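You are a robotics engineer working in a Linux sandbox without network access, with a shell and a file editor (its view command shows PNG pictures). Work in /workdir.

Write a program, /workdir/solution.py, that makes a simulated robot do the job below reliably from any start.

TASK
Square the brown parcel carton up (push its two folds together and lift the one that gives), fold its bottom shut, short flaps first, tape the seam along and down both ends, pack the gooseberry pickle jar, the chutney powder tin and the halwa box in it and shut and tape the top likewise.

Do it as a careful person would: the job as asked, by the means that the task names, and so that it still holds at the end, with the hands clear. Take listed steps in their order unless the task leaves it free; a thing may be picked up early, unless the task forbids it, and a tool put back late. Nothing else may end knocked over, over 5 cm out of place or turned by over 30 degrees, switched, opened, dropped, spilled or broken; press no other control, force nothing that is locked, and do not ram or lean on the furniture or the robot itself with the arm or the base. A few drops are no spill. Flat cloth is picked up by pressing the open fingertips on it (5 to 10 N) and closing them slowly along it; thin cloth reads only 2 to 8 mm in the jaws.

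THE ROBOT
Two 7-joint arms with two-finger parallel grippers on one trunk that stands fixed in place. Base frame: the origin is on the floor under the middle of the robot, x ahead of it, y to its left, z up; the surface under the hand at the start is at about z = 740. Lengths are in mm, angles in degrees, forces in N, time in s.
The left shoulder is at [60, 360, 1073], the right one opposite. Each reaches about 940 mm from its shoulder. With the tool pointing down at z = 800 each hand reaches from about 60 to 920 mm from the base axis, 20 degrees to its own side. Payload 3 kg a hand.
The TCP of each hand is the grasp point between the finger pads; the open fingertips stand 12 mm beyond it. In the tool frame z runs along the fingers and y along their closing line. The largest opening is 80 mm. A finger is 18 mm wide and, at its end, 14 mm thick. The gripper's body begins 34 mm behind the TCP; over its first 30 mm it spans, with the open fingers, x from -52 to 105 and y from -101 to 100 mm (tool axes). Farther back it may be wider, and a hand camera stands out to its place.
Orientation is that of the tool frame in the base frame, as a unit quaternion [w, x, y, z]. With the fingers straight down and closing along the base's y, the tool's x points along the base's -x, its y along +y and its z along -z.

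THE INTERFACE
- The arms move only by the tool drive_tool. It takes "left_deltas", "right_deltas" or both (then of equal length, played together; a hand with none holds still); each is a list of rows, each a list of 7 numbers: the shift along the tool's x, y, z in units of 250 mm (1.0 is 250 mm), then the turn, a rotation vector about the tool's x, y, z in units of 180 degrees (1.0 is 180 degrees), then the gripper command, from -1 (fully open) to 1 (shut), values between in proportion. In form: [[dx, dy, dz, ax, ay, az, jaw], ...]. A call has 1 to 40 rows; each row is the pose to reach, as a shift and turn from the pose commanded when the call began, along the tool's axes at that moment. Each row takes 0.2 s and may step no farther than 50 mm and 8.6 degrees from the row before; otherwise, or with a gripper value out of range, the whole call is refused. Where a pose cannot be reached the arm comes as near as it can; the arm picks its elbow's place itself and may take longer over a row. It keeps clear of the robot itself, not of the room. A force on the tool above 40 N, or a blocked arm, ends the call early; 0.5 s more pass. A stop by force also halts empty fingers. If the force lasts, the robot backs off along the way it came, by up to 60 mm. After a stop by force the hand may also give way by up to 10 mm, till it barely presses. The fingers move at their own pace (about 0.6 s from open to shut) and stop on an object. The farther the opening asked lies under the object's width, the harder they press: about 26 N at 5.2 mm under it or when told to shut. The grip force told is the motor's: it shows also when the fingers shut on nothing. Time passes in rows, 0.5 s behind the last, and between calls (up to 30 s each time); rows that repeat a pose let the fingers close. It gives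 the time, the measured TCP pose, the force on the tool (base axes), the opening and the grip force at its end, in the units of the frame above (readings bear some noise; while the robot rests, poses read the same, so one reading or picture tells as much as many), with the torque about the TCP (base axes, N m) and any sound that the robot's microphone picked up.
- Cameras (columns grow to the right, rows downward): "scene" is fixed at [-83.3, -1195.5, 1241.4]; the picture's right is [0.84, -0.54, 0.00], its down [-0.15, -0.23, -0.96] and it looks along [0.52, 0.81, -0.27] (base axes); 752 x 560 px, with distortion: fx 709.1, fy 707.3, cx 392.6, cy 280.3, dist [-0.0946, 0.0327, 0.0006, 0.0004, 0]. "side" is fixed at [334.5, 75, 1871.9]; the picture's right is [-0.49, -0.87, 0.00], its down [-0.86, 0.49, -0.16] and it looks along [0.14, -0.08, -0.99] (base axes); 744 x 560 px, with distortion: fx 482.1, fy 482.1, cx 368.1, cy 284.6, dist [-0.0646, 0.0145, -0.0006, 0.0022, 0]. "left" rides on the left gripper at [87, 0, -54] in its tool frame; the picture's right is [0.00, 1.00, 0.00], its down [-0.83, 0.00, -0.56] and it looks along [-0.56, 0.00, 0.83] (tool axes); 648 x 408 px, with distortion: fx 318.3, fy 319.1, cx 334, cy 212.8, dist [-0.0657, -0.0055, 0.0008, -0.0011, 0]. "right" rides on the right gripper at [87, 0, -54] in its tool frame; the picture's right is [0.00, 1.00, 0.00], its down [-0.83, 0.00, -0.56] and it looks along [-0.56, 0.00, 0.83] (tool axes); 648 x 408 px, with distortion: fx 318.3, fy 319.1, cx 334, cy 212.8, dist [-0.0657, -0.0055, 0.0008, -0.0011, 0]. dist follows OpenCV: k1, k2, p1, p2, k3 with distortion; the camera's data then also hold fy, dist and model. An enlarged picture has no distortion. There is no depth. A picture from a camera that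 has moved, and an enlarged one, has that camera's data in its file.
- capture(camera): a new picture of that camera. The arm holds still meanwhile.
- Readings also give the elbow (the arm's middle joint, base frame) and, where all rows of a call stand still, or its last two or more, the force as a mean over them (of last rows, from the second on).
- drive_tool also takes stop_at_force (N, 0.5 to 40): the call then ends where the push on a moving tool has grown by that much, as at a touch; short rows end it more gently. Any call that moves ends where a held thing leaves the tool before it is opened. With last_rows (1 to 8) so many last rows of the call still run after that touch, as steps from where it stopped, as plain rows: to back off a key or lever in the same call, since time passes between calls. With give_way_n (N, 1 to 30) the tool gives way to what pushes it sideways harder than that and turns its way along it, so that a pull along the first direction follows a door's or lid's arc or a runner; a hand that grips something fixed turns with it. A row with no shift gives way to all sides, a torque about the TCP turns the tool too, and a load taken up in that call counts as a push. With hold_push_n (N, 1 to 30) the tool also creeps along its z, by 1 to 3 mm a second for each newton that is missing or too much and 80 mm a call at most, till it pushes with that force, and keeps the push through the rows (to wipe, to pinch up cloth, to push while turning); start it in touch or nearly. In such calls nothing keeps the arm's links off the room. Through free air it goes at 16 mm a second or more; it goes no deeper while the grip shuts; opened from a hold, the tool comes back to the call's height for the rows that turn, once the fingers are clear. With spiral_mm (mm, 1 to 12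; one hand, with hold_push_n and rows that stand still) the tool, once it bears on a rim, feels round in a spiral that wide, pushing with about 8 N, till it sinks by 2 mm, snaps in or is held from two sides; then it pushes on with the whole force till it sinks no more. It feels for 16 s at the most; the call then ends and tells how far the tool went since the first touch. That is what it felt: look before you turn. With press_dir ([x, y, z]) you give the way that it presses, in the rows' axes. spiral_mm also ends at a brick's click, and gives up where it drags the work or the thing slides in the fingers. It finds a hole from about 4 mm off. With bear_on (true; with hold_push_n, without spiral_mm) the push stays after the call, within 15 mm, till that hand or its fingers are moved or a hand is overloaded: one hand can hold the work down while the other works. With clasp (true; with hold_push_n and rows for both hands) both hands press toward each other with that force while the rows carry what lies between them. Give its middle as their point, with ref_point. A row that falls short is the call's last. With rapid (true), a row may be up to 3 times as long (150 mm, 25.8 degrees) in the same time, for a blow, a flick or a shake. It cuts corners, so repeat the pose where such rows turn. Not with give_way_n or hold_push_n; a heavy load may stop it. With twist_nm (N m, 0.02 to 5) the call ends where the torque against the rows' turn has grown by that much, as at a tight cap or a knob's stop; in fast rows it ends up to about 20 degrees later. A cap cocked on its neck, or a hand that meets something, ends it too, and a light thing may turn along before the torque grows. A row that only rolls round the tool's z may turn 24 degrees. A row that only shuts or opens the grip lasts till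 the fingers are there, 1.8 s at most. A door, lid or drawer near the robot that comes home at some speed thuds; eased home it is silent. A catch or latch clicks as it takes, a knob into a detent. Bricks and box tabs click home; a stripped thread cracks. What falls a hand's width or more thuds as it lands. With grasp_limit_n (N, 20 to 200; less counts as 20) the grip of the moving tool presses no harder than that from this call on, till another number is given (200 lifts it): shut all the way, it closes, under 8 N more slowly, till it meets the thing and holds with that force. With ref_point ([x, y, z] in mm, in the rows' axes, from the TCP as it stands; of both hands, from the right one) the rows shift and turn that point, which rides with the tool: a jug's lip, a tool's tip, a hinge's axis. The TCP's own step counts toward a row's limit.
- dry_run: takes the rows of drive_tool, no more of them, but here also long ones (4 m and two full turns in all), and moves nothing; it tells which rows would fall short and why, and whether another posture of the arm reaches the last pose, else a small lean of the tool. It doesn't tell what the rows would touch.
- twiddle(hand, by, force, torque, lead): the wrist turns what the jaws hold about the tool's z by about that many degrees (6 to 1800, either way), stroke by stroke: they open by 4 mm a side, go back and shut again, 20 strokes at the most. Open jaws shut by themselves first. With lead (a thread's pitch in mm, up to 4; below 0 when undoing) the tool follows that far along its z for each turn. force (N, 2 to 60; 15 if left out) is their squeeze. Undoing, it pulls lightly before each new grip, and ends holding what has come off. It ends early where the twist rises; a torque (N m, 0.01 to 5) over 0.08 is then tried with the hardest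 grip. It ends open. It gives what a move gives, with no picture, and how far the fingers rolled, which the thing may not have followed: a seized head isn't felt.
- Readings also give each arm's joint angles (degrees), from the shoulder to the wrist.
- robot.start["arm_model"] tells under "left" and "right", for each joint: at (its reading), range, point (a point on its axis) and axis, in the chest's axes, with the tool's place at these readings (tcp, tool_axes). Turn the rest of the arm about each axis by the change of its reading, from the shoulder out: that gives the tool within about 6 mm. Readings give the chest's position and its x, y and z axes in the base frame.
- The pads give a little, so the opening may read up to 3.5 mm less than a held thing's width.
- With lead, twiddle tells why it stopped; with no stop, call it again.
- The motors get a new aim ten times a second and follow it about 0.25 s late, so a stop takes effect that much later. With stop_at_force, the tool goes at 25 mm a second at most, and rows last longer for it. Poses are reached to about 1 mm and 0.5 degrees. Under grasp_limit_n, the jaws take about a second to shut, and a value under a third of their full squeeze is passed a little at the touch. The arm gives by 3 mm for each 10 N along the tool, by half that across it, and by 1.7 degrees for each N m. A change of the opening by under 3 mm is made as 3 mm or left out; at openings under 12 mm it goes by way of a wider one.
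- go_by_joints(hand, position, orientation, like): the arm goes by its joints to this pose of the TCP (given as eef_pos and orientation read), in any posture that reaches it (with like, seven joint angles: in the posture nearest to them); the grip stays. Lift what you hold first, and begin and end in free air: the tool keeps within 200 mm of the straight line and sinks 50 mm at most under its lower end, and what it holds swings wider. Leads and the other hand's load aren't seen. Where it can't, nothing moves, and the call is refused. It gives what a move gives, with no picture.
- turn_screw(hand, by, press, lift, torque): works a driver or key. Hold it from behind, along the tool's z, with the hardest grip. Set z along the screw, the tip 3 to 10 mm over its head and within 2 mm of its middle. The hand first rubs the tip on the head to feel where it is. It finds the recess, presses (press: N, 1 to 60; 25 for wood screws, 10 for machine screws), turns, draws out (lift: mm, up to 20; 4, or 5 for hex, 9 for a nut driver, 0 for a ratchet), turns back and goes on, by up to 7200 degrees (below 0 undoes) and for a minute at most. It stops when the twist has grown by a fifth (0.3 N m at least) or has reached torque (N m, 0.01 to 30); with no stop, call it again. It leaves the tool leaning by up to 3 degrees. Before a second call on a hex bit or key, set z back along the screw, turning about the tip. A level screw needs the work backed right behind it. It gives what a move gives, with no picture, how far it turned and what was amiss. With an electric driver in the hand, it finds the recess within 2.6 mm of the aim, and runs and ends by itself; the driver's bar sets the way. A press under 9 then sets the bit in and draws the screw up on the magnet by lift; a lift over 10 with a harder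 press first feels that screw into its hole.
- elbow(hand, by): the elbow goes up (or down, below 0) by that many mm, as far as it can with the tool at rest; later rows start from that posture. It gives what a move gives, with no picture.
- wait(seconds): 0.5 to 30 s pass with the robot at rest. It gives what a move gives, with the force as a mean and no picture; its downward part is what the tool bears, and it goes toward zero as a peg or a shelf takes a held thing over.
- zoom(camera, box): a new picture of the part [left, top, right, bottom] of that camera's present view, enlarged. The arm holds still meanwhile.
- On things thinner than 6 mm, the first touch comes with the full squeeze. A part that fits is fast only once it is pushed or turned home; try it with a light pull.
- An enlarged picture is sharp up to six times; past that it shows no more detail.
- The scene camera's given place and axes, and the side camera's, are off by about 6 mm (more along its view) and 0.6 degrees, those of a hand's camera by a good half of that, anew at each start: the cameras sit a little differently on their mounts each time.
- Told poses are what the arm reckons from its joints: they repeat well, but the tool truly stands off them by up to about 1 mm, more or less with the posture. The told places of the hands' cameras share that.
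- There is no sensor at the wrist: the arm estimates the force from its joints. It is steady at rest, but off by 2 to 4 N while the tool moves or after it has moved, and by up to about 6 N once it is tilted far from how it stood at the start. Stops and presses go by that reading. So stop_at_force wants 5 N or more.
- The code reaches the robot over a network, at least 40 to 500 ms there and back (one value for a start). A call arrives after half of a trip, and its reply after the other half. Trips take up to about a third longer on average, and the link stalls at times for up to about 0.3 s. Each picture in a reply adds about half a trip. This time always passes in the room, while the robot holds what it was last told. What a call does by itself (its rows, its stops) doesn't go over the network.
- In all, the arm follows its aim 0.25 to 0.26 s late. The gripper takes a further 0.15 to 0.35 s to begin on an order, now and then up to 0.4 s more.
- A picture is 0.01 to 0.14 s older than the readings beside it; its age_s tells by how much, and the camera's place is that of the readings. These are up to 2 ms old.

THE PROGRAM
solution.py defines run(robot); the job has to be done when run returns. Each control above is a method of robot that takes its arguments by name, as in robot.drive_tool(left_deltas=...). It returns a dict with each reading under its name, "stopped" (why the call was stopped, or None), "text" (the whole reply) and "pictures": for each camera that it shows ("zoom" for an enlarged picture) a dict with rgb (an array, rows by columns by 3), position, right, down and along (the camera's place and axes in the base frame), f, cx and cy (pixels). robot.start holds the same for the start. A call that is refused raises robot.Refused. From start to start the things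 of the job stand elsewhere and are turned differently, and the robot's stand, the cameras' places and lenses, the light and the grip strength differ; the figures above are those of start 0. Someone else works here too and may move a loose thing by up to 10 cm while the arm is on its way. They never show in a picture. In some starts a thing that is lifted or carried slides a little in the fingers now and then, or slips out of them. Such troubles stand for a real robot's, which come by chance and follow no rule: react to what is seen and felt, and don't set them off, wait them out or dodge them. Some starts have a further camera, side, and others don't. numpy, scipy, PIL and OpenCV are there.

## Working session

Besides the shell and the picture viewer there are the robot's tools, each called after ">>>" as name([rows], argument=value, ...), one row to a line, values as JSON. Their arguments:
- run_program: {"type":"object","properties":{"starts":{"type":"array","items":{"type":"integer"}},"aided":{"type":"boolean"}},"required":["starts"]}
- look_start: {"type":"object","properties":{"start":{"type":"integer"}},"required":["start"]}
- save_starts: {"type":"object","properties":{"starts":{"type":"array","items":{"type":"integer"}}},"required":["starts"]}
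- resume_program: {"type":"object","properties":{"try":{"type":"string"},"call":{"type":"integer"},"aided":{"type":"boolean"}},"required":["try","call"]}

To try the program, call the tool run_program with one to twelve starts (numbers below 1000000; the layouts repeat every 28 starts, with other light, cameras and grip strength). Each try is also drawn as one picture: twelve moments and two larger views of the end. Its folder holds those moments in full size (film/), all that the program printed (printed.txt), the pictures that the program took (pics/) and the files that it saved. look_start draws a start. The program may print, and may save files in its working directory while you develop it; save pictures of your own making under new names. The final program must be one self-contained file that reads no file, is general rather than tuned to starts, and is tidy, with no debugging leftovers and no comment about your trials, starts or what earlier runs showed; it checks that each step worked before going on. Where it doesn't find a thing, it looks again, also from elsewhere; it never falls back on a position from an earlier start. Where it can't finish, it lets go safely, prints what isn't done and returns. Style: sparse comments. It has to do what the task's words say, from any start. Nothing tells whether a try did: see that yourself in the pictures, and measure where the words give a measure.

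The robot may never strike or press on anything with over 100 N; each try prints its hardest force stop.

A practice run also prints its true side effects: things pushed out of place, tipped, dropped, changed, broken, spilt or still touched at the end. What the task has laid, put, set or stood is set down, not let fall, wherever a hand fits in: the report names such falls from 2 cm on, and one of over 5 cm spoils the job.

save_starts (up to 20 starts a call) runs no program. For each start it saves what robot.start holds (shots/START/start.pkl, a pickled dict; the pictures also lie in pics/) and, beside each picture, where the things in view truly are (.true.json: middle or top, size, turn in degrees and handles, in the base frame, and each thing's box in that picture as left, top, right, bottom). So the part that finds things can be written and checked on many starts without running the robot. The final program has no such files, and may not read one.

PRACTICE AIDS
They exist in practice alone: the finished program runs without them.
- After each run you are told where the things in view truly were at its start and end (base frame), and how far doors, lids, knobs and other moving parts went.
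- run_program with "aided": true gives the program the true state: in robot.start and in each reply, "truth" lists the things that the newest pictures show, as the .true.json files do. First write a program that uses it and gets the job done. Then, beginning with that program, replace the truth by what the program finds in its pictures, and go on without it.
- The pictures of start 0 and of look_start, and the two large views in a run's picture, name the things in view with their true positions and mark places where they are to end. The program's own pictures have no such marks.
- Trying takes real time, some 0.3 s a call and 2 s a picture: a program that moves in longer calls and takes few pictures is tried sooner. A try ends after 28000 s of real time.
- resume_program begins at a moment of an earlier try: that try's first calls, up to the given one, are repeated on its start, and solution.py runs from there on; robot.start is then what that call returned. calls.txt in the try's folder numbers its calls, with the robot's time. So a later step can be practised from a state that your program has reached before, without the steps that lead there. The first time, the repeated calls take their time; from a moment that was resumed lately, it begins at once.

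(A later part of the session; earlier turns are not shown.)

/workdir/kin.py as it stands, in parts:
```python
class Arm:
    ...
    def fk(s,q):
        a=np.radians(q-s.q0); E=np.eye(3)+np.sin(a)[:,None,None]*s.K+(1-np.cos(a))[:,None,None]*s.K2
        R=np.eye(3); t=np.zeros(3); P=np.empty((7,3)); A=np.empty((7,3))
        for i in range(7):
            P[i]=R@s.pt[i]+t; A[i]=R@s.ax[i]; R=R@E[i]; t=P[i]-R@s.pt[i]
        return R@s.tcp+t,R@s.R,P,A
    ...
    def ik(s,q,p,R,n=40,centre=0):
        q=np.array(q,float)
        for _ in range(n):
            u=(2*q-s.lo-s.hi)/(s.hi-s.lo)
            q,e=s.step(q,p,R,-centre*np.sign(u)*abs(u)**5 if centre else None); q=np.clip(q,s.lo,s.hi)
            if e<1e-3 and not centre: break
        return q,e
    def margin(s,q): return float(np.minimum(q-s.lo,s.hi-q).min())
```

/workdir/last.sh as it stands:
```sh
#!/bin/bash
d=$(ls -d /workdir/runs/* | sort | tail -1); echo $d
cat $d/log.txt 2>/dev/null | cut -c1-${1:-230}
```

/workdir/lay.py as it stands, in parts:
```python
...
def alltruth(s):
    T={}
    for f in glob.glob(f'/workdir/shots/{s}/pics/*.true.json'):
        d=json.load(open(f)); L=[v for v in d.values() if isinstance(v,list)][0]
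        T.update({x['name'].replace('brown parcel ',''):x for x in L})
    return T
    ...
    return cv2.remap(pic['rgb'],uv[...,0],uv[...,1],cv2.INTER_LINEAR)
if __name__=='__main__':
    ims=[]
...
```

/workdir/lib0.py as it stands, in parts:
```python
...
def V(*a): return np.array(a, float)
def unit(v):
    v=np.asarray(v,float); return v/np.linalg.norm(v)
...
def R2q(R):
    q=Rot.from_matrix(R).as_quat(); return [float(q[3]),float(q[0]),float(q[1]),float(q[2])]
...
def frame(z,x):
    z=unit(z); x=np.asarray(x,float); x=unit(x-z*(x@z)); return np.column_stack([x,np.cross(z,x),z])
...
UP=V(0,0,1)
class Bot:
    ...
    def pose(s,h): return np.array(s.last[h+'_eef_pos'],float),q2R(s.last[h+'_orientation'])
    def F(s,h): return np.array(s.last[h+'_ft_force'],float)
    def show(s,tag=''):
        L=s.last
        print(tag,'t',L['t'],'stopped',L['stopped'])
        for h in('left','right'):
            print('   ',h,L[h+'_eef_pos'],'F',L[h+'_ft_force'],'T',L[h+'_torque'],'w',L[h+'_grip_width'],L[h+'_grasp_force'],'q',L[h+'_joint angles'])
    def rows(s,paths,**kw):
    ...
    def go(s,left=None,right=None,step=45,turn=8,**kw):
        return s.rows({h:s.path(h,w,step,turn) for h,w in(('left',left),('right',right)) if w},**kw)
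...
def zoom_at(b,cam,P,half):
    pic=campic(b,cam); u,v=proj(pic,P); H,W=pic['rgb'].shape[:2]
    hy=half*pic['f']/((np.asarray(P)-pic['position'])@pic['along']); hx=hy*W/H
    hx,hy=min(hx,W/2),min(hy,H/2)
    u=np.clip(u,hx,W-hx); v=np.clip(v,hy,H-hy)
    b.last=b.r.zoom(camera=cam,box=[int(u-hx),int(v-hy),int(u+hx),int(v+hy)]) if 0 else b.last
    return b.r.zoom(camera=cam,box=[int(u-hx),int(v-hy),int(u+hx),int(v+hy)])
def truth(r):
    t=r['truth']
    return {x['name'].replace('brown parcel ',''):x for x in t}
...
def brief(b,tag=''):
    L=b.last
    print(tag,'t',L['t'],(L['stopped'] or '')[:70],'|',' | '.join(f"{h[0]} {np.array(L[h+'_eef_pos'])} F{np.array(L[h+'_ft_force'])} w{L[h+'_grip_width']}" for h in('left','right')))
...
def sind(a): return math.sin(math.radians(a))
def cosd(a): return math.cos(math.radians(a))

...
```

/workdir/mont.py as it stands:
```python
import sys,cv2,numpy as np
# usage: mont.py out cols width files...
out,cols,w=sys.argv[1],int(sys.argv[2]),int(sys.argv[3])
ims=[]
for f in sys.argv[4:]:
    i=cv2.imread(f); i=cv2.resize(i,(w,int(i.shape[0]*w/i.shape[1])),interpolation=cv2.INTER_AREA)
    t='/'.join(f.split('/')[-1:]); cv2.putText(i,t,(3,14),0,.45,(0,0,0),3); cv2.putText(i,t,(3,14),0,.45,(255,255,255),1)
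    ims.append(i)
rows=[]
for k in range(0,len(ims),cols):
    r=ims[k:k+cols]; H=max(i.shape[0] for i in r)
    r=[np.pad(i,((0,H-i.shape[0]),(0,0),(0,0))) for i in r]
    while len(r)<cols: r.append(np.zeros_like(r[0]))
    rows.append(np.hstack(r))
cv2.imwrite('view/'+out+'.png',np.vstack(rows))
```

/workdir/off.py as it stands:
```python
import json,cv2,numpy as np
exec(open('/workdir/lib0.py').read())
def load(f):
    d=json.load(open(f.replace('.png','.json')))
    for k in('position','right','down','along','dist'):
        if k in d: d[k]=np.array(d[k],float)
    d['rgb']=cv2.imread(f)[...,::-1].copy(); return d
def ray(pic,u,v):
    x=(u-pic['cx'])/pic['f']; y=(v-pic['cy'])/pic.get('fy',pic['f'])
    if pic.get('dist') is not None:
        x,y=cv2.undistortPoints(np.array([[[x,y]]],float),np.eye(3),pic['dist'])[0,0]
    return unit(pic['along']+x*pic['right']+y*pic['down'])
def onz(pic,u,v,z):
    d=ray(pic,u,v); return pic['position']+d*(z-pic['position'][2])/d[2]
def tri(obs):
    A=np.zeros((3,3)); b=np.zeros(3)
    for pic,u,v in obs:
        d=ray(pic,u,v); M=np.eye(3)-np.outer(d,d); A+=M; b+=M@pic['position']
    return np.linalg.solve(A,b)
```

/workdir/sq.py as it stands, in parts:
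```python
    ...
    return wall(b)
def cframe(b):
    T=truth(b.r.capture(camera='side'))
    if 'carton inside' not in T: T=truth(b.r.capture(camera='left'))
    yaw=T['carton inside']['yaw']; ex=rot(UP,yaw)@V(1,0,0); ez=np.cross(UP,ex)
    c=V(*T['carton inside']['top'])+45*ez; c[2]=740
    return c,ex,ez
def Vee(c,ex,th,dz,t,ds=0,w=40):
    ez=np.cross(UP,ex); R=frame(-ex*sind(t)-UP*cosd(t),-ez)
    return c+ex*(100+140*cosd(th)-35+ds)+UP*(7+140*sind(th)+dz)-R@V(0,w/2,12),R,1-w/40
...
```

```bash
cd /workdir; sed -n 28,40p runs/013_start21/calls.txt; cat > kt.py <<'E'
exec(open('/workdir/lib0.py').read()); exec(open('/workdir/kin.py').read())
import pickle,sys
print=builtins.print
st=pickle.load(open('/workdir/shots/21/start.pkl','rb'))
A={h:Arm(st,h) for h in('left','right')}
Q0={h:np.array(st[h+'_joint angles']) for h in A}
def best(h,p,R,n=30,seed=0):
    rng=np.random.default_rng(seed); a=A[h]; out=[]
    for i in range(n):
        q,e=a.ik(Q0[h] if i==0 else np.clip(Q0[h]+rng.normal(0,50,7),a.lo,a.hi),p,R,60,centre=8)
        q,e=a.ik(q,p,R,20)
        if e<2e-3: out.append((a.margin(q),q))
    out.sort(key=lambda t:-t[0]); return out
E
python3 - <<'E'
exec(open('/workdir/kt.py').read())
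print(A['left'].lo,A['left'].hi)
for g in(0,30):
  for p in(20,35):
    z=V(cosd(g)*cosd(p),-sind(g)*cosd(p),-sind(p)); R=frame(z,UP)
    o=best('left',V(400,-60,815),R)
    print(g,p,[(round(m),q.round().astype(int).tolist(),A['left'].fk(q)[2][3].round()) for m,q in o[:1]],len(o))
E
```

```text
28 59.5 s capture
29 59.6 s capture
30 63.1 s drive_tool
31 67.7 s drive_tool
32 67.8 s capture
33 68.8 s drive_tool
34 68.9 s capture
35 72.5 s drive_tool
36 72.6 s capture
37 74.9 s drive_tool
38 75.0 s capture
39 77.8 s drive_tool
40 77.9 s capture
[-164.  -99. -164.    6. -164.  -33. -209.] [164.  99. 164. 174. 164. 179. 119.]
0 20 [(43, [69, 31, -3, 131, -106, 62, -18], array([ 146.,  145., 1303.]))] 17
0 35 [(43, [104, 36, -45, 131, -91, 26, -24], array([  60.,  120., 1294.]))] 19
30 20 [(16, [63, 26, -4, 140, -148, 57, -6], array([ 163.,  173., 1320.]))] 6
30 35 [(19, [36, 24, 18, 136, -145, 40, -22], array([ 210.,  222., 1328.]))] 11
```

```bash
cd /workdir; cat >> lib0.py <<'E'

def joints(b,h,p,R,like=None):
    kw={} if like is None else {'like':[float(v) for v in like]}
    b.last=b.r.go_by_joints(hand=h,position=[float(v) for v in p],orientation=R2q(R),**kw); b.cmd[h]=b.pose(h)
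    print('joints',h,b.last[h+'_joint angles'],b.last['stopped'],np.linalg.norm(b.cmd[h][0]-p))
def state(b,tag='',cams=('side',)):
    T={}
    for c in cams: T.update(truth(b.r.capture(camera=c)))
    x=T.get('carton',{})
    print(tag,'FL',b.F('left'),'FR',b.F('right'),x.get('centre'),x.get('yaw'),x.get('tilt'),' '.join(f"{''.join(w[0] for w in n.split()[1:3])}={x['now']:.0f}" for n,x in sorted(T.items()) if 'now' in x),(b.last['stopped'] or '')[:60])
    return T
E
cat > exp1.py <<'E'
def run(robot):
    b=Bot(robot); c,ex,ez=cframe(b); b.cmd['right']=Vee(c,ex,88,-4,20)[:2]
    b.rows({'right':[Vee(c,ex,90,-4,20)]*2}); state(b)
    R=frame(ez*cosd(25)-UP*sind(25),UP)
    H=c-100*ex-47*ez+UP*70
    def tip(ph,r=45):
        P=H+r*(-ez*cosd(ph)+ex*sind(ph))+4*(-ex*cosd(ph)-ez*sind(ph))
        return P-R@V(0,0,12)-ex*14*np.sign(90.1-ph),R
    joints(b,'left',tip(0)[0]-ez*90-ex*20+UP*100,R,[69,31,-3,131,-106,62,-18])
    b.go(left=[(tip(0)[0]-ez*90-ex*20,R,0),(tip(0)[0]-ex*10,)]); state(b,'pre')
    for a in(30,60,90):
        b.go(left=[tip(p) for p in range(a-20,a+1,10)]); state(b,a)
    zoom_at(b,'scene',c+UP*70-ez*80,160)
    b.go(left=[(tip(90)[0]+ez*10,)]); state(b,'deeper')
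    b.rows({'right':[Vee(c,ex,t,-3,20) for t in(88,86,84,82,80)]}); state(b,'relax')
    b.go(right=[(b.cmd['right'][0]+ex*10+UP*5,),(b.cmd['right'][0]+ex*30+UP*80,)],step=8); state(b,'right off')
    b.go(left=[(tip(90)[0]-ez*15,)],step=5); state(b,'left back')
    b.go(left=[(tip(90)[0]-ez*110,)],step=10); state(b,'left off')
    zoom_at(b,'scene',c+UP*70-ez*80,160)
E
cat lib0.py sq.py exp1.py > solution.py
```

```text
(no output)
```

>>> resume_program(try="013_start21", call=36, aided=true)

```text
start 21: the program crashed; ended at 87 s after 12 calls; force stops 0; side effects: parcel right is still touched; parcel back is still touched; parcel left bottom is still touched; picture: runs/015_start21/film.png
truly, at the start (base frame, mm): brown parcel carton middle [490.0, -10.0, 742.0], turned -90.0 degrees; gooseberry pickle jar middle [606.0, 249.0, 782.0], turned 59.0 degrees; brown parcel carton inside top [445.0, -10.0, 813.0], turned -90.0 degrees; chutney powder tin middle [529.0, 295.0, 783.0], turned 59.0 degrees; halwa box middle [452.0, 341.0, 778.0], turned 59.0 degrees; brown parcel carton back wall middle [490.0, -150.0, 751.0], turned to 178.0 degrees (shut 90.0, open 0.0); brown parcel carton left wall middle [490.0, 20.0, 748.0], turned to 2.0 degrees (shut 90.0, open 0.0); brown parcel carton back bottom flap middle [404.0, -150.0, 751.0], turned to 0.0 degrees (shut 90.0, open 0.0); brown parcel carton right wall middle [490.0, -180.0, 744.0], turned to 2.0 degrees (shut 90.0, open 0.0); brown parcel carton front bottom flap middle [404.0, -10.0, 742.0], turned to 0.0 degrees (shut 90.0, open 0.0); brown parcel carton back top flap middle [576.0, -150.0, 751.0], turned to 0.0 degrees (shut 90.0, open 0.0); brown parcel carton left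 bottom flap middle [408.0, 20.0, 748.0], turned to 0.0 degrees (shut 90.0, open 0.0); brown parcel carton front top flap middle [576.0, -10.0, 742.0], turned to 0.0 degrees (shut 90.0, open 0.0); brown parcel carton right bottom flap middle [408.0, -180.0, 744.0], turned to -0.0 degrees (shut 90.0, open 0.0); brown parcel carton left top flap middle [572.0, 20.0, 748.0], turned to 0.0 degrees (shut 90.0, open 0.0); food board middle [529.0, 295.0, 744.0], turned 59.0 degrees
truly, at the end (base frame, mm): brown parcel carton middle [492.0, -147.0, 742.0], turned -91.0 degrees; gooseberry pickle jar middle [606.0, 249.0, 782.0], turned 59.0 degrees; chutney powder tin middle [529.0, 295.0, 783.0], turned 59.0 degrees; halwa box middle [452.0, 341.0, 778.0], turned 59.0 degrees; brown parcel carton left bottom flap middle [445.0, -80.0, 814.0], turned to 87.7 degrees (shut 90.0, open 0.0); brown parcel carton left wall middle [493.0, -45.0, 814.0], turned to 89.9 degrees (shut 90.0, open 0.0); brown parcel carton right wall middle [490.0, -249.0, 814.0], turned to 89.9 degrees (shut 90.0, open 0.0); brown parcel carton back wall middle [492.0, -147.0, 885.0], turned to 90.1 degrees (shut 90.0, open 0.0); brown parcel carton back bottom flap middle [406.0, -146.0, 885.0], turned to 0.0 degrees (shut 90.0, open 0.0); brown parcel carton front bottom flap middle [406.0, -146.0, 742.0], turned to 0.0 degrees (shut 90.0, open 0.0); brown parcel carton right top flap middle [573.0, -250.0, 813.0], turned to -0.0 degrees (shut 90.0, open 0.0); brown parcel carton right bottom flap middle [408.0, -248.0, 813.0], turned to -0.0 degrees (shut 90.0, open 0.0); brown parcel carton back top flap middle [578.0, -148.0, 885.0], turned to 0.0 degrees (shut 90.0, open 0.0); brown parcel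 carton left top flap middle [576.0, -46.0, 814.0], turned to 0.0 degrees (shut 90.0, open 0.0); brown parcel carton front top flap middle [578.0, -148.0, 742.0], turned to 0.0 degrees (shut 90.0, open 0.0); blue tape gun middle [520.0, -380.0, 769.0], turned 10.0 degrees
truly, parts that move: brown parcel carton back wall turns from 90 (shut) to 0 (open) degrees: 178 at the start, 89.3 to 178 on the way, 90.1 at the end; brown parcel carton left wall turns from 90 (shut) to 0 (open) degrees: 2 at the start, 2 to 90.7 on the way, 89.9 at the end; brown parcel carton back bottom flap turns from 90 (shut) to 0 (open) degrees: 0 at the start, 0 to 0 on the way, 0 at the end; brown parcel carton right wall turns from 90 (shut) to 0 (open) degrees: 2 at the start, 2 to 90.7 on the way, 89.9 at the end; brown parcel carton front bottom flap turns from 90 (shut) to 0 (open) degrees: 0 at the start, 0 to 0 on the way, 0 at the end; brown parcel carton back top flap turns from 90 (shut) to 0 (open) degrees: 0 at the start, 0 to 0 on the way, 0 at the end; brown parcel carton left bottom flap turns from 90 (shut) to 0 (open) degrees: 0 at the start, 0 to 88.1 on the way, 87.7 at the end; brown parcel carton front top flap turns from 90 (shut) to 0 (open) degrees: 0 at the start, 0 to 0 on the way, 0 at the end
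Traceback (most recent call last):
  File "solution.py", line 188, in run
    zoom_at(b,'scene',c+UP*70-ez*80,160)
    ~~~~~~~^^^^^^^^^^^^^^^^^^^^^^^^^^^^^
  File "solution.py", line 76, in zoom_at
    pic=campic(b,cam); u,v=proj(pic,P); H,W=pic['rgb'].shape[:2]
  File "solution.py", line 71, in campic
    pic=dict(b.r.start['pictures'][cam])
             ~~~~~~~~~~~~~~~~~~~~~^^^^^
KeyError: 'scene'
```

```bash
cd /workdir; ./last.sh 200;  d=$(ls -d runs/* | tail -1); rm view/a.png; python3 mont.py a 2 640 $d/pics/*zoom.png
```

```text
/workdir/runs/015_start21
 FL [-0.4  2.2  1.1] FR [ 0.1 -1.3  8.4] [490.0, -147.0, 742.0] -90.0 0 bb=0 bt=0 bw=90 fb=0 ft=0 lt=0 lw=90 rb=-0 rt=-0 rw=90 
joints left [66.4, 2.9, 9.3, 151.8, -91.7, 61.8, -28.0] None 0.2372108455843093
pre FL [0.6 0.3 1.2] FR [ 0.  -0.3  8.3] [490.0, -147.0, 742.0] -90.0 0 bb=0 bt=0 bw=90 fb=0 lb=0 lt=0 lw=90 rb=-0 rt=-0 rw=90 
30 FL [-1.2  5.9  1.5] FR [ 0.4 -3.   7.5] [490.0, -147.0, 742.0] -90.0 0 bb=0 bt=0 bw=90 fb=0 lb=27 lt=0 lw=90 rb=-0 rt=-0 rw=90 
60 FL [-1.4  4.8  1.5] FR [ 0.3 -2.9  8. ] [490.0, -147.0, 742.0] -90.0 0 bb=0 bt=0 bw=90 fb=0 lb=61 lt=0 lw=90 rb=-0 rt=-0 rw=90 
90 FL [-3.8  1.5 -0.7] FR [ 1.3 -1.6  7.1] [492.0, -147.0, 742.0] -91.0 0 bb=0 bt=0 bw=90 fb=0 ft=0 lb=88 lt=0 lw=90 rb=-0 rt=-0 rw=90 [ WARN:0@0.008] global loadsave.cpp:275 findDecoder imread_('runs/015_start21/pics/*zoom.png'): can't open/read file: check file path/integrity
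Traceback (most recent call last):
  File "/workdir/mont.py", line 6, in <module>
    i=cv2.imread(f); i=cv2.resize(i,(w,int(i.shape[0]*w/i.shape[1])),interpolation=cv2.INTER_AREA)
                                           ^^^^^^^
AttributeError: 'NoneType' object has no attribute 'shape'
```

View /workdir/view/a.png

```text
The path /workdir/view/a.png does not exist. Please provide a valid path.
```

```bash
cd /workdir; python3 - <<'E'
s=open('lib0.py').read()
s=s.replace("    pic=dict(b.r.start['pictures'][cam])","    if cam not in b.r.start['pictures']: b.r.start['pictures'][cam]=b.r.capture(camera=cam)['pictures'][cam]\n    pic=dict(b.r.start['pictures'][cam])")
open('lib0.py','w').write(s)
E
cat lib0.py sq.py exp1.py > solution.py
```

```text
(no output)
```

>>> resume_program(try="013_start21", call=36, aided=true)

```text
start 21: the program crashed; ended at 73 s after 2 calls; force stops 0; side effects: parcel right is still touched; parcel back is still touched; picture: runs/016_start21/film.png
truly, at the start (base frame, mm): brown parcel carton middle [490.0, -10.0, 742.0], turned -90.0 degrees; gooseberry pickle jar middle [606.0, 249.0, 782.0], turned 59.0 degrees; brown parcel carton inside top [445.0, -10.0, 813.0], turned -90.0 degrees; chutney powder tin middle [529.0, 295.0, 783.0], turned 59.0 degrees; halwa box middle [452.0, 341.0, 778.0], turned 59.0 degrees; brown parcel carton back wall middle [490.0, -150.0, 751.0], turned to 178.0 degrees (shut 90.0, open 0.0); brown parcel carton left wall middle [490.0, 20.0, 748.0], turned to 2.0 degrees (shut 90.0, open 0.0); brown parcel carton back bottom flap middle [404.0, -150.0, 751.0], turned to 0.0 degrees (shut 90.0, open 0.0); brown parcel carton right wall middle [490.0, -180.0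, 744.0], turned to 2.0 degrees (shut 90.0, open 0.0); brown parcel carton front bottom flap middle [404.0, -10.0, 742.0], turned to 0.0 degrees (shut 90.0, open 0.0); brown parcel carton back top flap middle [576.0, -150.0, 751.0], turned to 0.0 degrees (shut 90.0, open 0.0); brown parcel carton left bottom flap middle [408.0, 20.0, 748.0], turned to 0.0 degrees (shut 90.0, open 0.0); brown parcel carton front top flap middle [576.0, -10.0, 742.0], turned to 0.0 degrees (shut 90.0, open 0.0); brown parcel carton right bottom flap middle [408.0, -180.0, 744.0], turned to -0.0 degrees (shut 90.0, open 0.0); brown parcel carton left top flap middle [572.0, 20.0, 748.0], turned to 0.0 degrees (shut 90.0, open 0.0); food board middle [529.0, 295.0, 744.0], turned 59.0 degrees
truly, at the end (base frame, mm): brown parcel carton middle [490.0, -147.0, 742.0], turned -90.0 degrees; gooseberry pickle jar middle [606.0, 249.0, 782.0], turned 59.0 degrees; chutney powder tin middle [529.0, 295.0, 783.0], turned 59.0 degrees; halwa box middle [452.0, 341.0, 778.0], turned 59.0 degrees; brown parcel carton right wall middle [490.0, -252.0, 814.0], turned to 87.8 degrees (shut 90.0, open 0.0); brown parcel carton back wall middle [490.0, -152.0, 885.0], turned to 92.2 degrees (shut 90.0, open 0.0); brown parcel carton right top flap middle [572.0, -252.0, 813.0], turned to -0.0 degrees (shut 90.0, open 0.0); brown parcel carton right bottom flap middle [408.0, -252.0, 813.0], turned to -0.0 degrees (shut 90.0, open 0.0); brown parcel carton back top flap middle [577.0, -153.0, 885.0], turned to 0.0 degrees (shut 90.0, open 0.0); brown parcel carton back bottom flap middle [404.0, -152.0, 885.0], turned to 0.0 degrees (shut 90.0, open 0.0); blue tape gun middle [520.0, -380.0, 769.0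], turned 10.0 degrees; brown parcel carton front top flap middle [577.0, -148.0, 742.0], turned to 0.0 degrees (shut 90.0, open 0.0); brown parcel carton front bottom flap middle [404.0, -147.0, 742.0], turned to 0.0 degrees (shut 90.0, open 0.0); brown parcel carton left wall middle [490.0, -48.0, 814.0], turned to 87.8 degrees (shut 90.0, open 0.0); brown parcel carton left top flap middle [573.0, -48.0, 814.0], turned to 0.0 degrees (shut 90.0, open 0.0); brown parcel carton left bottom flap middle [408.0, -48.0, 814.0], turned to 0.0 degrees (shut 90.0, open 0.0)
truly, parts that move: brown parcel carton back wall turns from 90 (shut) to 0 (open) degrees: 178 at the start, 92.2 to 178 on the way, 92.2 at the end; brown parcel carton left wall turns from 90 (shut) to 0 (open) degrees: 2 at the start, 2 to 87.8 on the way, 87.8 at the end; brown parcel carton back bottom flap turns from 90 (shut) to 0 (open) degrees: 0 at the start, 0 to 0 on the way, 0 at the end; brown parcel carton right wall turns from 90 (shut) to 0 (open) degrees: 2 at the start, 2 to 87.8 on the way, 87.8 at the end; brown parcel carton front bottom flap turns from 90 (shut) to 0 (open) degrees: 0 at the start, 0 to 0 on the way, 0 at the end; brown parcel carton back top flap turns from 90 (shut) to 0 (open) degrees: 0 at the start, 0 to 0 on the way, 0 at the end; brown parcel carton left bottom flap turns from 90 (shut) to 0 (open) degrees: 0 at the start, 0 to 0 on the way, 0 at the end; brown parcel carton front top flap turns from 90 (shut) to 0 (open) degrees: 0 at the start, 0 to 0 on the way, 0 at the end
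Traceback (most recent call last):
  File "solution.py", line 178, in run
    b=Bot(robot); c,ex,ez=cframe(b); b.cmd['right']=Vee(c,ex,88,-4,20)[:2]
                          ~~~~~~^^^
  File "solution.py", line 151, in cframe
    yaw=T['carton inside']['yaw']; ex=rot(UP,yaw)@V(1,0,0); ez=np.cross(UP,ex)
        ~^^^^^^^^^^^^^^^^^
KeyError: 'carton inside'
```

```bash
cd /workdir; ./last.sh 200;  d=$(ls -d runs/* | tail -1); rm -f view/a.png; python3 mont.py a 2 640 $d/pics/*zoom.png
```

```text
/workdir/runs/016_start21[ WARN:0@0.009] global loadsave.cpp:275 findDecoder imread_('runs/016_start21/pics/*zoom.png'): can't open/read file: check file path/integrity
Traceback (most recent call last):
  File "/workdir/mont.py", line 6, in <module>
    i=cv2.imread(f); i=cv2.resize(i,(w,int(i.shape[0]*w/i.shape[1])),interpolation=cv2.INTER_AREA)
                                           ^^^^^^^
AttributeError: 'NoneType' object has no attribute 'shape'
```

View /workdir/view/a.png

```text
The path /workdir/view/a.png does not exist. Please provide a valid path.
```

```bash
cd /workdir; cat >> lib0.py <<'E'
def cfit(T,th=None):
    w=[x['now'] if 'back' not in n else 180-x['now'] for n,x in T.items() if 'wall' in n]
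    th=w[0] if w else (th or 90); d=140*V(cosd(th),0,sind(th)); n=V(-sind(th),0,cosd(th)); A,B=V(-100,0,0),V(100,0,0)
    M={'left wall':A+d,'right wall':B,'back wall':B+d}; P,Q=[],[]
    for e,g in(('bottom',-1),('top',1)):
        M.update({f'front {e} flap':V(0,51*g,-1.3),f'back {e} flap':d+V(0,51*g,1.9),f'left {e} flap':A+d/2+1.7*n+V(0,47*g,0),f'right {e} flap':B+d/2-1.7*n+V(0,47*g,0)})
    for k,v in M.items():
        if 'carton '+k in T:
            x=T['carton '+k]; P.append(v); Q.append(x['pivot'])
            if 'wall' in k: P.append(v+V(0,-100,0)); Q.append(V(*x['pivot'])+100*V(*x['axis']))
    if 'carton' in T: P.append(V(0,0,-1.3)); Q.append(T['carton']['centre'])
    P,Q=np.array(P,float),np.array(Q,float)
    R=Rot.align_vectors(Q-Q.mean(0),P-P.mean(0))[0].as_matrix()
    return Q.mean(0)-R@P.mean(0),R,th
def alltr(b,cams=('side',)):
    T={}
    for c in cams: T.update(truth(b.r.capture(camera=c)))
    return T
E
python3 - <<'E'
s=open('/workdir/sq.py').read()
i=s.index('def cframe'); j=s.index('def Vee')
s=s[:i]+'''def cframe(b):
    o,R,th=cfit(alltr(b)); ex=unit(R[:,0]*V(1,1,0)); o[2]=740
    return o,ex,np.cross(UP,ex)
'''+s[j:]
open('/workdir/sq.py','w').write(s)
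exec(open('/workdir/lay.py').read().split("if __name__")[0]); print=builtins.print
for s in(0,3,21): print(cfit(alltruth(s)),alltruth(s)['carton']['centre'],alltruth(s)['carton']['yaw'])
E
cat lib0.py sq.py exp1.py > solution.py
```

```text
(array([438.3,  -8.8, 743.3]), array([[ 0.1,  1. , -0. ],
       [-1. ,  0.1,  0. ],
       [ 0. ,  0. ,  1. ]]), 2.0) [439.0, -9.0, 742.0] -83.0
(array([ 571.2, -185.3,  743.7]), array([[ 0.9,  0.5, -0. ],
       [-0.5,  0.9,  0. ],
       [ 0. , -0. ,  1. ]]), 2.0) [571.0, -185.0, 742.0] -31.0
(array([490. , -10.1, 743.6]), array([[ 0.,  1., -0.],
       [-1.,  0.,  0.],
       [ 0.,  0.,  1.]]), 2.0) [490.0, -10.0, 742.0] -90.0
```

>>> resume_program(try="013_start21", call=36, aided=true)

```text
start 21: the program ran to its end; ended at 97 s after 25 calls; force stops 0; side effects: none; picture: runs/017_start21/film.png
truly, at the start (base frame, mm): brown parcel carton middle [490.0, -10.0, 742.0], turned -90.0 degrees; gooseberry pickle jar middle [606.0, 249.0, 782.0], turned 59.0 degrees; brown parcel carton inside top [445.0, -10.0, 813.0], turned -90.0 degrees; chutney powder tin middle [529.0, 295.0, 783.0], turned 59.0 degrees; halwa box middle [452.0, 341.0, 778.0], turned 59.0 degrees; brown parcel carton back wall middle [490.0, -150.0, 751.0], turned to 178.0 degrees (shut 90.0, open 0.0); brown parcel carton left wall middle [490.0, 20.0, 748.0], turned to 2.0 degrees (shut 90.0, open 0.0); brown parcel carton back bottom flap middle [404.0, -150.0, 751.0], turned to 0.0 degrees (shut 90.0, open 0.0); brown parcel carton right wall middle [490.0, -180.0, 744.0], turned to 2.0 degrees (shut 90.0, open 0.0); brown parcel carton front bottom flap middle [404.0, -10.0, 742.0], turned to 0.0 degrees (shut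 90.0, open 0.0); brown parcel carton back top flap middle [576.0, -150.0, 751.0], turned to 0.0 degrees (shut 90.0, open 0.0); brown parcel carton left bottom flap middle [408.0, 20.0, 748.0], turned to 0.0 degrees (shut 90.0, open 0.0); brown parcel carton front top flap middle [576.0, -10.0, 742.0], turned to 0.0 degrees (shut 90.0, open 0.0); brown parcel carton right bottom flap middle [408.0, -180.0, 744.0], turned to -0.0 degrees (shut 90.0, open 0.0); brown parcel carton left top flap middle [572.0, 20.0, 748.0], turned to 0.0 degrees (shut 90.0, open 0.0); food board middle [529.0, 295.0, 744.0], turned 59.0 degrees
truly, at the end (base frame, mm): brown parcel carton middle [510.0, -155.0, 742.0], turned -102.0 degrees; gooseberry pickle jar middle [606.0, 249.0, 782.0], turned 59.0 degrees; chutney powder tin middle [529.0, 295.0, 783.0], turned 59.0 degrees; halwa box middle [452.0, 341.0, 778.0], turned 59.0 degrees; brown parcel carton front bottom flap middle [426.0, -138.0, 742.0], turned to -0.4 degrees (shut 90.0, open 0.0); brown parcel carton back bottom flap middle [425.0, -145.0, 885.0], turned to 1.5 degrees (shut 90.0, open 0.0); brown parcel carton left bottom flap middle [464.0, -78.0, 812.0], turned to 65.6 degrees (shut 90.0, open 0.0); brown parcel carton back wall middle [509.0, -162.0, 885.0], turned to 93.2 degrees (shut 90.0, open 0.0); brown parcel carton right wall middle [489.0, -259.0, 814.0], turned to 86.8 degrees (shut 90.0, open 0.0); brown parcel carton back top flap middle [594.0, -180.0, 885.0], turned to 0.0 degrees (shut 90.0, open 0.0); brown parcel carton right top flap middle [570.0, -275.0, 813.0], turned to -0.0 degrees (shut 90.0, open 0.0); brown parcel carton right bottom flap middle [409.0, -242.0, 814.0], turned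 to -0.0 degrees (shut 90.0, open 0.0); brown parcel carton left wall middle [530.0, -59.0, 814.0], turned to 86.8 degrees (shut 90.0, open 0.0); blue tape gun middle [520.0, -380.0, 769.0], turned 10.0 degrees; brown parcel carton front top flap middle [595.0, -172.0, 742.0], turned to 0.1 degrees (shut 90.0, open 0.0); brown parcel carton left top flap middle [611.0, -76.0, 814.0], turned to 0.0 degrees (shut 90.0, open 0.0)
truly, parts that move: brown parcel carton back wall turns from 90 (shut) to 0 (open) degrees: 178 at the start, 89.8 to 178 on the way, 93.2 at the end; brown parcel carton left wall turns from 90 (shut) to 0 (open) degrees: 2 at the start, 2 to 90.2 on the way, 86.8 at the end; brown parcel carton back bottom flap turns from 90 (shut) to 0 (open) degrees: 0 at the start, 0 to 3.8 on the way, 1.5 at the end; brown parcel carton right wall turns from 90 (shut) to 0 (open) degrees: 2 at the start, 2 to 90.2 on the way, 86.8 at the end; brown parcel carton front bottom flap turns from 90 (shut) to 0 (open) degrees: 0 at the start, -0.4 to 0 on the way, -0.4 at the end; brown parcel carton back top flap turns from 90 (shut) to 0 (open) degrees: 0 at the start, 0 to 0 on the way, 0 at the end; brown parcel carton left bottom flap turns from 90 (shut) to 0 (open) degrees: 0 at the start, 0 to 90.4 on the way, 65.6 at the end; brown parcel carton front top flap turns from 90 (shut) to 0 (open) degrees: 0 at the start, 0 to 0.1 on the way, 0.1 at the end
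```

```bash
cd /workdir; ./last.sh 200;  d=$(ls -d runs/* | tail -1); rm -f view/a.png; python3 mont.py a 2 640 $d/pics/*zoom.png
```

```text
/workdir/runs/017_start21
 FL [-0.4  2.2  1.1] FR [ 0.1 -1.3  8.4] [490.0, -147.0, 742.0] -90.0 0 bb=0 bt=0 bw=90 fb=0 ft=0 lb=0 lt=0 lw=90 rb=-0 rt=-0 rw=90 
joints left [65.9, 2.9, 9.8, 151.7, -91.6, 61.9, -28.3] None 0.8993815886259102
pre FL [0.7 0.4 0.8] FR [-0.7 -0.5  8.9] [490.0, -147.0, 742.0] -90.0 0 bb=0 bt=0 bw=90 fb=0 ft=0 lb=0 lt=0 lw=90 rb=-0 rt=-0 rw=90 
30 FL [-1.4  5.9  1.8] FR [ 0.  -3.8  7.2] [490.0, -147.0, 742.0] -90.0 0 bb=0 bt=0 bw=90 fb=0 ft=0 lb=26 lt=0 lw=90 rb=-0 rt=-0 rw=90 
60 FL [0.2 5.8 1.1] FR [ 0.1 -4.   7.7] [490.0, -147.0, 742.0] -90.0 0 bb=0 bt=0 bw=90 fb=0 ft=0 lb=58 lt=0 lw=90 rb=-0 rt=-0 rw=90 
90 FL [-5.   1.1  0. ] FR [ 1.3 -1.8  8. ] [491.0, -147.0, 742.0] -90.0 0 bb=0 bt=0 bw=90 fb=0 ft=0 lb=86 lt=0 lw=90 rb=-0 rt=-0 rw=90 
deeper FL [-2.3 -1.5 -0.1] FR [2.6 0.  7.8] [496.0, -146.0, 742.0] -93.0 0 bb=0 bt=0 bw=90 fb=0 ft=0 lb=90 lt=0 lw=90 rb=-0 rt=-0 rw=90 
relax FL [-1.5 -3.1  2.3] FR [-2.3  6.4 13. ] [502.0, -148.0, 751.0] -97.0 5 bb=4 bt=0 bw=93 fb=-0 ft=0 lb=85 lt=0 lw=87 rb=-0 rt=-0 rw=87 
right off FL [-0.1 -1.6  1.4] FR [-0.8  1.6 -3.3] [510.0, -155.0, 742.0] -102.0 0 bb=2 bt=0 bw=93 fb=-0 ft=0 lb=66 lt=0 lw=87 rb=-0 rt=-0 rw=87 
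left back FL [ 1.5 -2.8  0.9] FR [-1.   1.5 -2.7] [510.0, -155.0, 742.0] -102.0 0 bb=2 bt=0 bw=93 fb=-0 ft=0 lb=66 lt=0 lw=87 rb=-0 rt=-0 rw=87 
left off FL [ 1.5 -1.7  1.6] FR [-0.7  1.5 -2.6] [510.0, -155.0, 742.0] -102.0 0 bb=2 bt=0 bw=93 fb=-0 ft=0 lb=66 lt=0 lw=87 rb=-0 rt=-0 rw=87 
```

View /workdir/view/a.png

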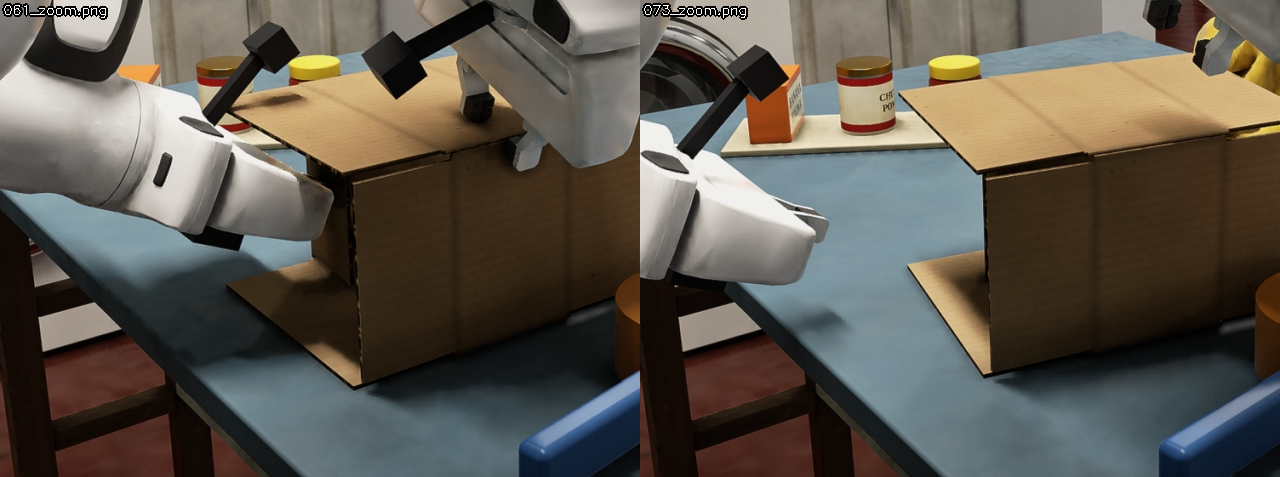

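```bash
cd /workdir; cat > kt2.py <<'E'
exec(open('/workdir/kt.py').read())
def toolM(al,cam):
    x=V(-cosd(al),0,-sind(al))*cam; z=V(sind(al),0,-cosd(al)); return np.column_stack([x,np.cross(z,x),z])
def gunpose(roller,t,psi,M):
    gx=-UP*cosd(psi)-t*sind(psi); gz=np.cross(UP,t); G=np.column_stack([gx,np.cross(gz,gx),gz])
    return roller-G@V(188.5,-33,0),G@M
def tpath(c,t,H,M):
    W=[(-116,-50,0),(-116,0,0),(-103,12,0),(-50,12,0),(0,12,10),(50,12,30),(103,12,50),(116,0,55),(116,-40,55),(116,-75,40)]
    out=[]
    for a,b in zip(W,W[1:]):
        for k in(0,.5):
            s,z,ps=np.array(a)*(1-k)+np.array(b)*k; out.append(gunpose(V(*c,H)+t*s+UP*z,t,ps,M))
    return out
def track(h,q,path):
    a=A[h]; m=99; Q=[]
    for p,R in path:
        q,e=a.ik(q,p,R,15); m=min(m,a.margin(q) if e<3e-3 else -e*100); Q.append(q)
    return m,Q
if __name__=='__main__':
  for cam,al in((1,19),(-1,30)):
    M=toolM(al,cam)
    for yaw in(90,135,180):
      t=V(cosd(yaw),sind(yaw),0); row=[]
      for c in((420,-100),(420,-220),(560,-150),(700,-50),(700,-250)):
        for H in(845,):
          P=tpath(c,t,H,M); res=[]
          for m,q in best('right',*P[len(P)//2],n=10):
            m1,Q1=track('right',q,P[len(P)//2:]); m2,Q2=track('right',q,P[:len(P)//2][::-1]); res.append((min(m1,m2),Q2[-1],Q1[-1]))
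          res.sort(key=lambda r:-r[0])
          print(cam,yaw,c,H,*( [round(res[0][0]),res[0][1].round().astype(int),res[0][2].round().astype(int)] if res else ['none']))
E
time python3 kt2.py
```

```text
1 90 (420, -100) 845 -5 [  41  -33  -22  174 -144   45  -32] [ 62  28  10 116 -89  81 -86]
1 90 (420, -220) 845 -18 [  38  -57  -71  174 -164   33  -61] [ 54  15  12 137 -94  77 -78]
1 90 (560, -150) 845 3 [ -95   58   92  156 -161   53  -68] [   5   49   58  114 -124   96  -97]
1 90 (700, -50) 845 15 [ -47   34   65  125 -149   45  -49] [  24   67   47   68 -129   82 -114]
1 90 (700, -250) 845 -3 [ -81   55   77  125 -164   32  -65] [  -9   50   55  109 -135   80 -102]
1 135 (420, -100) 845 0 [-60 -27  73 157 135  63  43] [ -8 -90 110 139 164   0  72]
1 135 (420, -220) 845 -46 [  82  -71 -104  138 -148   -9 -122] [  98  -19  -25  174 -133   69  -70]
1 135 (560, -150) 845 -2 [ 110  -74 -107  115 -139   -6 -125] [ 140  -50  -97  158 -164   75 -101]
1 135 (700, -50) 845 0 [ -33   70   57   73 -138  -16 -108] [ -18   53   67  125 -164   59 -104]
1 135 (700, -250) 845 -33 [ -42   76   60   55 -162  -33  -90] [ -54   39   77  147 -164   50  -87]
1 180 (420, -100) 845 -50 [ 138  -70 -112   94 -164  -33 -102] [  80  -88 -152  174 -164    8 -209]
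1 180 (420, -220) 845 -139 [ 29  15 -35 128  80  85  38] [ 88 -44 164 174 164 -33 119]
1 180 (560, -150) 845 -27 [ 141  -46 -127  102   47   53   61] [ 79 -46 -76 174 100  30 -41]
1 180 (700, -50) 845 21 [ 16  69 -17  40  90  80  75] [ 37   7 -14 148 120  65 -26]
1 180 (700, -250) 845 16 [-8 65  5 45 66 88 70] [-14   4   3 153  88  77 -25]
-1 90 (420, -100) 845 -2 [  59  -45  -50  174 -133   44  119] [ 61  29  11 110 -78  81  88]
-1 90 (420, -220) 845 0 [  34  -47  -57  172 -156   22  119] [ 23  20  44 133 -88  84  95]
-1 90 (560, -150) 845 -9 [  83  -37  -81  150 -145   36  119] [ 57  31  -2 107 -84  67  84]
-1 90 (700, -50) 845 3 [-116  -35  129  132    4  -30   29] [-97 -86 107  60   4  47  37]
-1 90 (700, -250) 845 -11 [ -71   36   66  120 -151   18  119] [  16   38   26  102 -107   67   79]
-1 135 (420, -100) 845 10 [  95  -62  -98  143 -140    8   67] [ 126    0  -45  153 -110   58  102]
-1 135 (420, -220) 845 -25 [  84  -51 -106  141 -124  -13   44] [  90  -19  -15  174 -117   61  103]
-1 135 (560, -150) 845 12 [ 114  -53 -116  125  -86  -10   16] [ 144  -39  -92  155 -144   72   82]
-1 135 (700, -50) 845 17 [-43  72  67  96 -74   7   2] [ -15   49   67  124 -147   62   71]
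-1 135 (700, -250) 845 -2 [-67  85  80 101 -60  22 -31] [ -58   57   81  147 -164   55   65]
-1 180 (420, -100) 845 -87 [  59   15  -48  127   85   69 -132] [ 70 -80 164 174 164  15 -54]
-1 180 (420, -220) 845 -150 [  45   13  -49  129   75   77 -137] [ -93   99 -164  174 -164  -33 -209]
-1 180 (560, -150) 845 -44 [  47   43  -54   99   94   91 -126] [  23  -26   -1  174  124   53 -208]
-1 180 (700, -50) 845 -18 [164 -86 -99  43 -23  63 -78] [ 127  -70 -107  157   -9  -33 -126]
-1 180 (700, -250) 845 4 [ 149  -79 -110   50   -7   73  -89] [  78  -76 -107  164  -29    5 -127]
real	0m5.106s
user	0m5.066s
sys	0m0.093s
```

```bash
cd /workdir; cat > gun.py <<'E'
def toolM(al,cam=1):
    x=V(-cosd(al),0,-sind(al))*cam; z=V(sind(al),0,-cosd(al)); return np.column_stack([x,np.cross(z,x),z])
def gunpose(roller,t,psi,M):
    gx=-UP*cosd(psi)-t*sind(psi); gz=np.cross(UP,t); G=np.column_stack([gx,np.cross(gz,gx),gz])
    return roller-G@V(188.5,-33,0),G@M
def gstate(b,tag,cam='right'):
    T=truth(b.r.capture(camera=cam)); p,R=b.pose('right'); s=''
    for n,x in T.items():
        if 'tape gun' in n:
            s+=f" c{R.T@(V(*x['centre'])-p)} h{R.T@(V(*x['handles'][0])-p)}"
        elif 'tape' in n: s+=f" {n} { {k:v for k,v in x.items() if k not in('name','box')} }"
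    L=b.last; snd=[l for l in L['text'].split('\n') if 'sound' in l or 'heard' in l]
    print(tag,p,'F',b.F('right'),'T',L['right_torque'],'w',L['right_grip_width'],L['right_grasp_force'],s,snd,(L['stopped'] or '')[:60])
E
cat > exp2.py <<'E'
def run(robot):
    b=Bot(robot); M=toolM(19); t=V(-1,0,0)
    b.go(right=[(V(540,-260,1060),frame(-UP,V(0,1,0)))],left=[(V(490,60,850),frame(-UP,V(0,1,0)),0),(V(490,60,775),)])
    b.go(left=[(V(490,60,761),)],step=5); brief(b)
    P=lambda x,z,ps:gunpose(V(x,-150,z),t,ps,M)
    b.go(right=[P(590,850,0)]); b.show(); gstate(b,'hang')
    b.go(right=[P(590,785,0)]); b.last=robot.wait(seconds=.5); gstate(b,'above')
    zoom_at(b,'scene',V(560,-150,830),130)
    b.go(right=[P(590,755,0)],stop_at_force=6,step=4); gstate(b,'touch')
    z=b.pose('right')[0][2]-188.5; print('z',z)
    b.go(right=[P(590,z-1,0)]); gstate(b,'press')
    for x in(580,560,520,470):
        b.go(right=[P(x,z-1,0)],step=8); gstate(b,x)
    zoom_at(b,'scene',V(520,-150,800),130)
    b.go(right=[P(460,z+40,0)],step=8); gstate(b,'lift')
    zoom_at(b,'scene',V(520,-150,800),130)
    b.go(right=[P(450,z+40,-30)],step=12); gstate(b,'tilt')
    b.go(right=[P(440,z+50,-55)],step=12); gstate(b,'tilt')
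    zoom_at(b,'scene',V(520,-150,800),130)
E
cat lib0.py gun.py exp2.py > solution.py
```

```text
(no output)
```

>>> resume_program(try="012_start21", call=12, aided=true)

```text
start 21: the program ran to its end; ended at 40 s after 30 calls; force stops 0; side effects: parcel gun is still touched; picture: runs/018_start21/film.png
truly, at the start (base frame, mm): brown parcel carton middle [490.0, -10.0, 742.0], turned -90.0 degrees; gooseberry pickle jar middle [606.0, 249.0, 782.0], turned 59.0 degrees; brown parcel carton inside top [445.0, -10.0, 813.0], turned -90.0 degrees; chutney powder tin middle [529.0, 295.0, 783.0], turned 59.0 degrees; halwa box middle [452.0, 341.0, 778.0], turned 59.0 degrees; brown parcel carton back wall middle [490.0, -150.0, 751.0], turned to 178.0 degrees (shut 90.0, open 0.0); brown parcel carton left wall middle [490.0, 20.0, 748.0], turned to 2.0 degrees (shut 90.0, open 0.0); brown parcel carton back bottom flap middle [404.0, -150.0, 751.0], turned to 0.0 degrees (shut 90.0, open 0.0); brown parcel carton right wall middle [490.0, -180.0, 744.0], turned to 2.0 degrees (shut 90.0, open 0.0); brown parcel carton front bottom flap middle [404.0, -10.0, 742.0], turned to 0.0 degrees (shut 90.0, open 0.0); brown parcel carton back top flap middle [576.0, -150.0, 751.0], turned to 0.0 degrees (shut 90.0, open 0.0); brown parcel carton left bottom flap middle [408.0, 20.0, 748.0], turned to 0.0 degrees (shut 90.0, open 0.0); brown parcel carton front top flap middle [576.0, -10.0, 742.0], turned to 0.0 degrees (shut 90.0, open 0.0); brown parcel carton right bottom flap middle [408.0, -180.0, 744.0], turned to -0.0 degrees (shut 90.0, open 0.0); brown parcel carton left top flap middle [572.0, 20.0, 748.0], turned to 0.0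 degrees (shut 90.0, open 0.0); food board middle [529.0, 295.0, 744.0], turned 59.0 degrees
truly, at the end (base frame, mm): brown parcel carton middle [490.0, -10.0, 742.0], turned -90.0 degrees; gooseberry pickle jar middle [606.0, 249.0, 782.0], turned 59.0 degrees; brown parcel carton inside top [445.0, -10.0, 813.0], turned -90.0 degrees; chutney powder tin middle [529.0, 295.0, 783.0], turned 59.0 degrees; halwa box middle [452.0, 341.0, 778.0], turned 59.0 degrees; brown parcel carton left wall middle [490.0, 20.0, 748.0], turned to 2.0 degrees (shut 90.0, open 0.0); blue tape gun middle [584.0, -149.0, 853.0], turned -180.0 degrees; brown parcel carton left top flap middle [572.0, 20.0, 748.0], turned to 0.0 degrees (shut 90.0, open 0.0); brown parcel carton left bottom flap middle [408.0, 20.0, 748.0], turned to 0.0 degrees (shut 90.0, open 0.0); brown parcel carton front top flap middle [576.0, -10.0, 742.0], turned to 0.0 degrees (shut 90.0, open 0.0); brown parcel carton front bottom flap middle [404.0, -10.0, 742.0], turned to 0.0 degrees (shut 90.0, open 0.0); brown parcel carton back top flap middle [576.0, -150.0, 750.0], turned to 0.5 degrees (shut 90.0, open 0.0); brown parcel carton right top flap middle [572.0, -180.0, 744.0], turned to -0.1 degrees (shut 90.0, open 0.0); brown parcel carton back wall middle [490.0, -150.0, 751.0], turned to 178.0 degrees (shut 90.0, open 0.0); brown parcel carton right wall middle [490.0, -180.0, 744.0], turned to 2.0 degrees (shut 90.0, open 0.0); brown parcel carton back bottom flap middle [404.0, -150.0, 751.0], turned to 0.0 degrees (shut 90.0, open 0.0)
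truly, parts that move: brown parcel carton back wall turns from 90 (shut) to 0 (open) degrees: 178 at the start, 178 to 178 on the way, 178 at the end; brown parcel carton left wall turns from 90 (shut) to 0 (open) degrees: 2 at the start, 2 to 2 on the way, 2 at the end; brown parcel carton back bottom flap turns from 90 (shut) to 0 (open) degrees: 0 at the start, 0 to 0 on the way, 0 at the end; brown parcel carton right wall turns from 90 (shut) to 0 (open) degrees: 2 at the start, 2 to 2 on the way, 2 at the end; brown parcel carton front bottom flap turns from 90 (shut) to 0 (open) degrees: 0 at the start, 0 to 0 on the way, 0 at the end; brown parcel carton back top flap turns from 90 (shut) to 0 (open) degrees: 0 at the start, 0 to 0.6 on the way, 0.5 at the end; brown parcel carton left bottom flap turns from 90 (shut) to 0 (open) degrees: 0 at the start, 0 to 0 on the way, 0 at the end; brown parcel carton front top flap turns from 90 (shut) to 0 (open) degrees: 0 at the start, 0 to 0 on the way, 0 at the end
```

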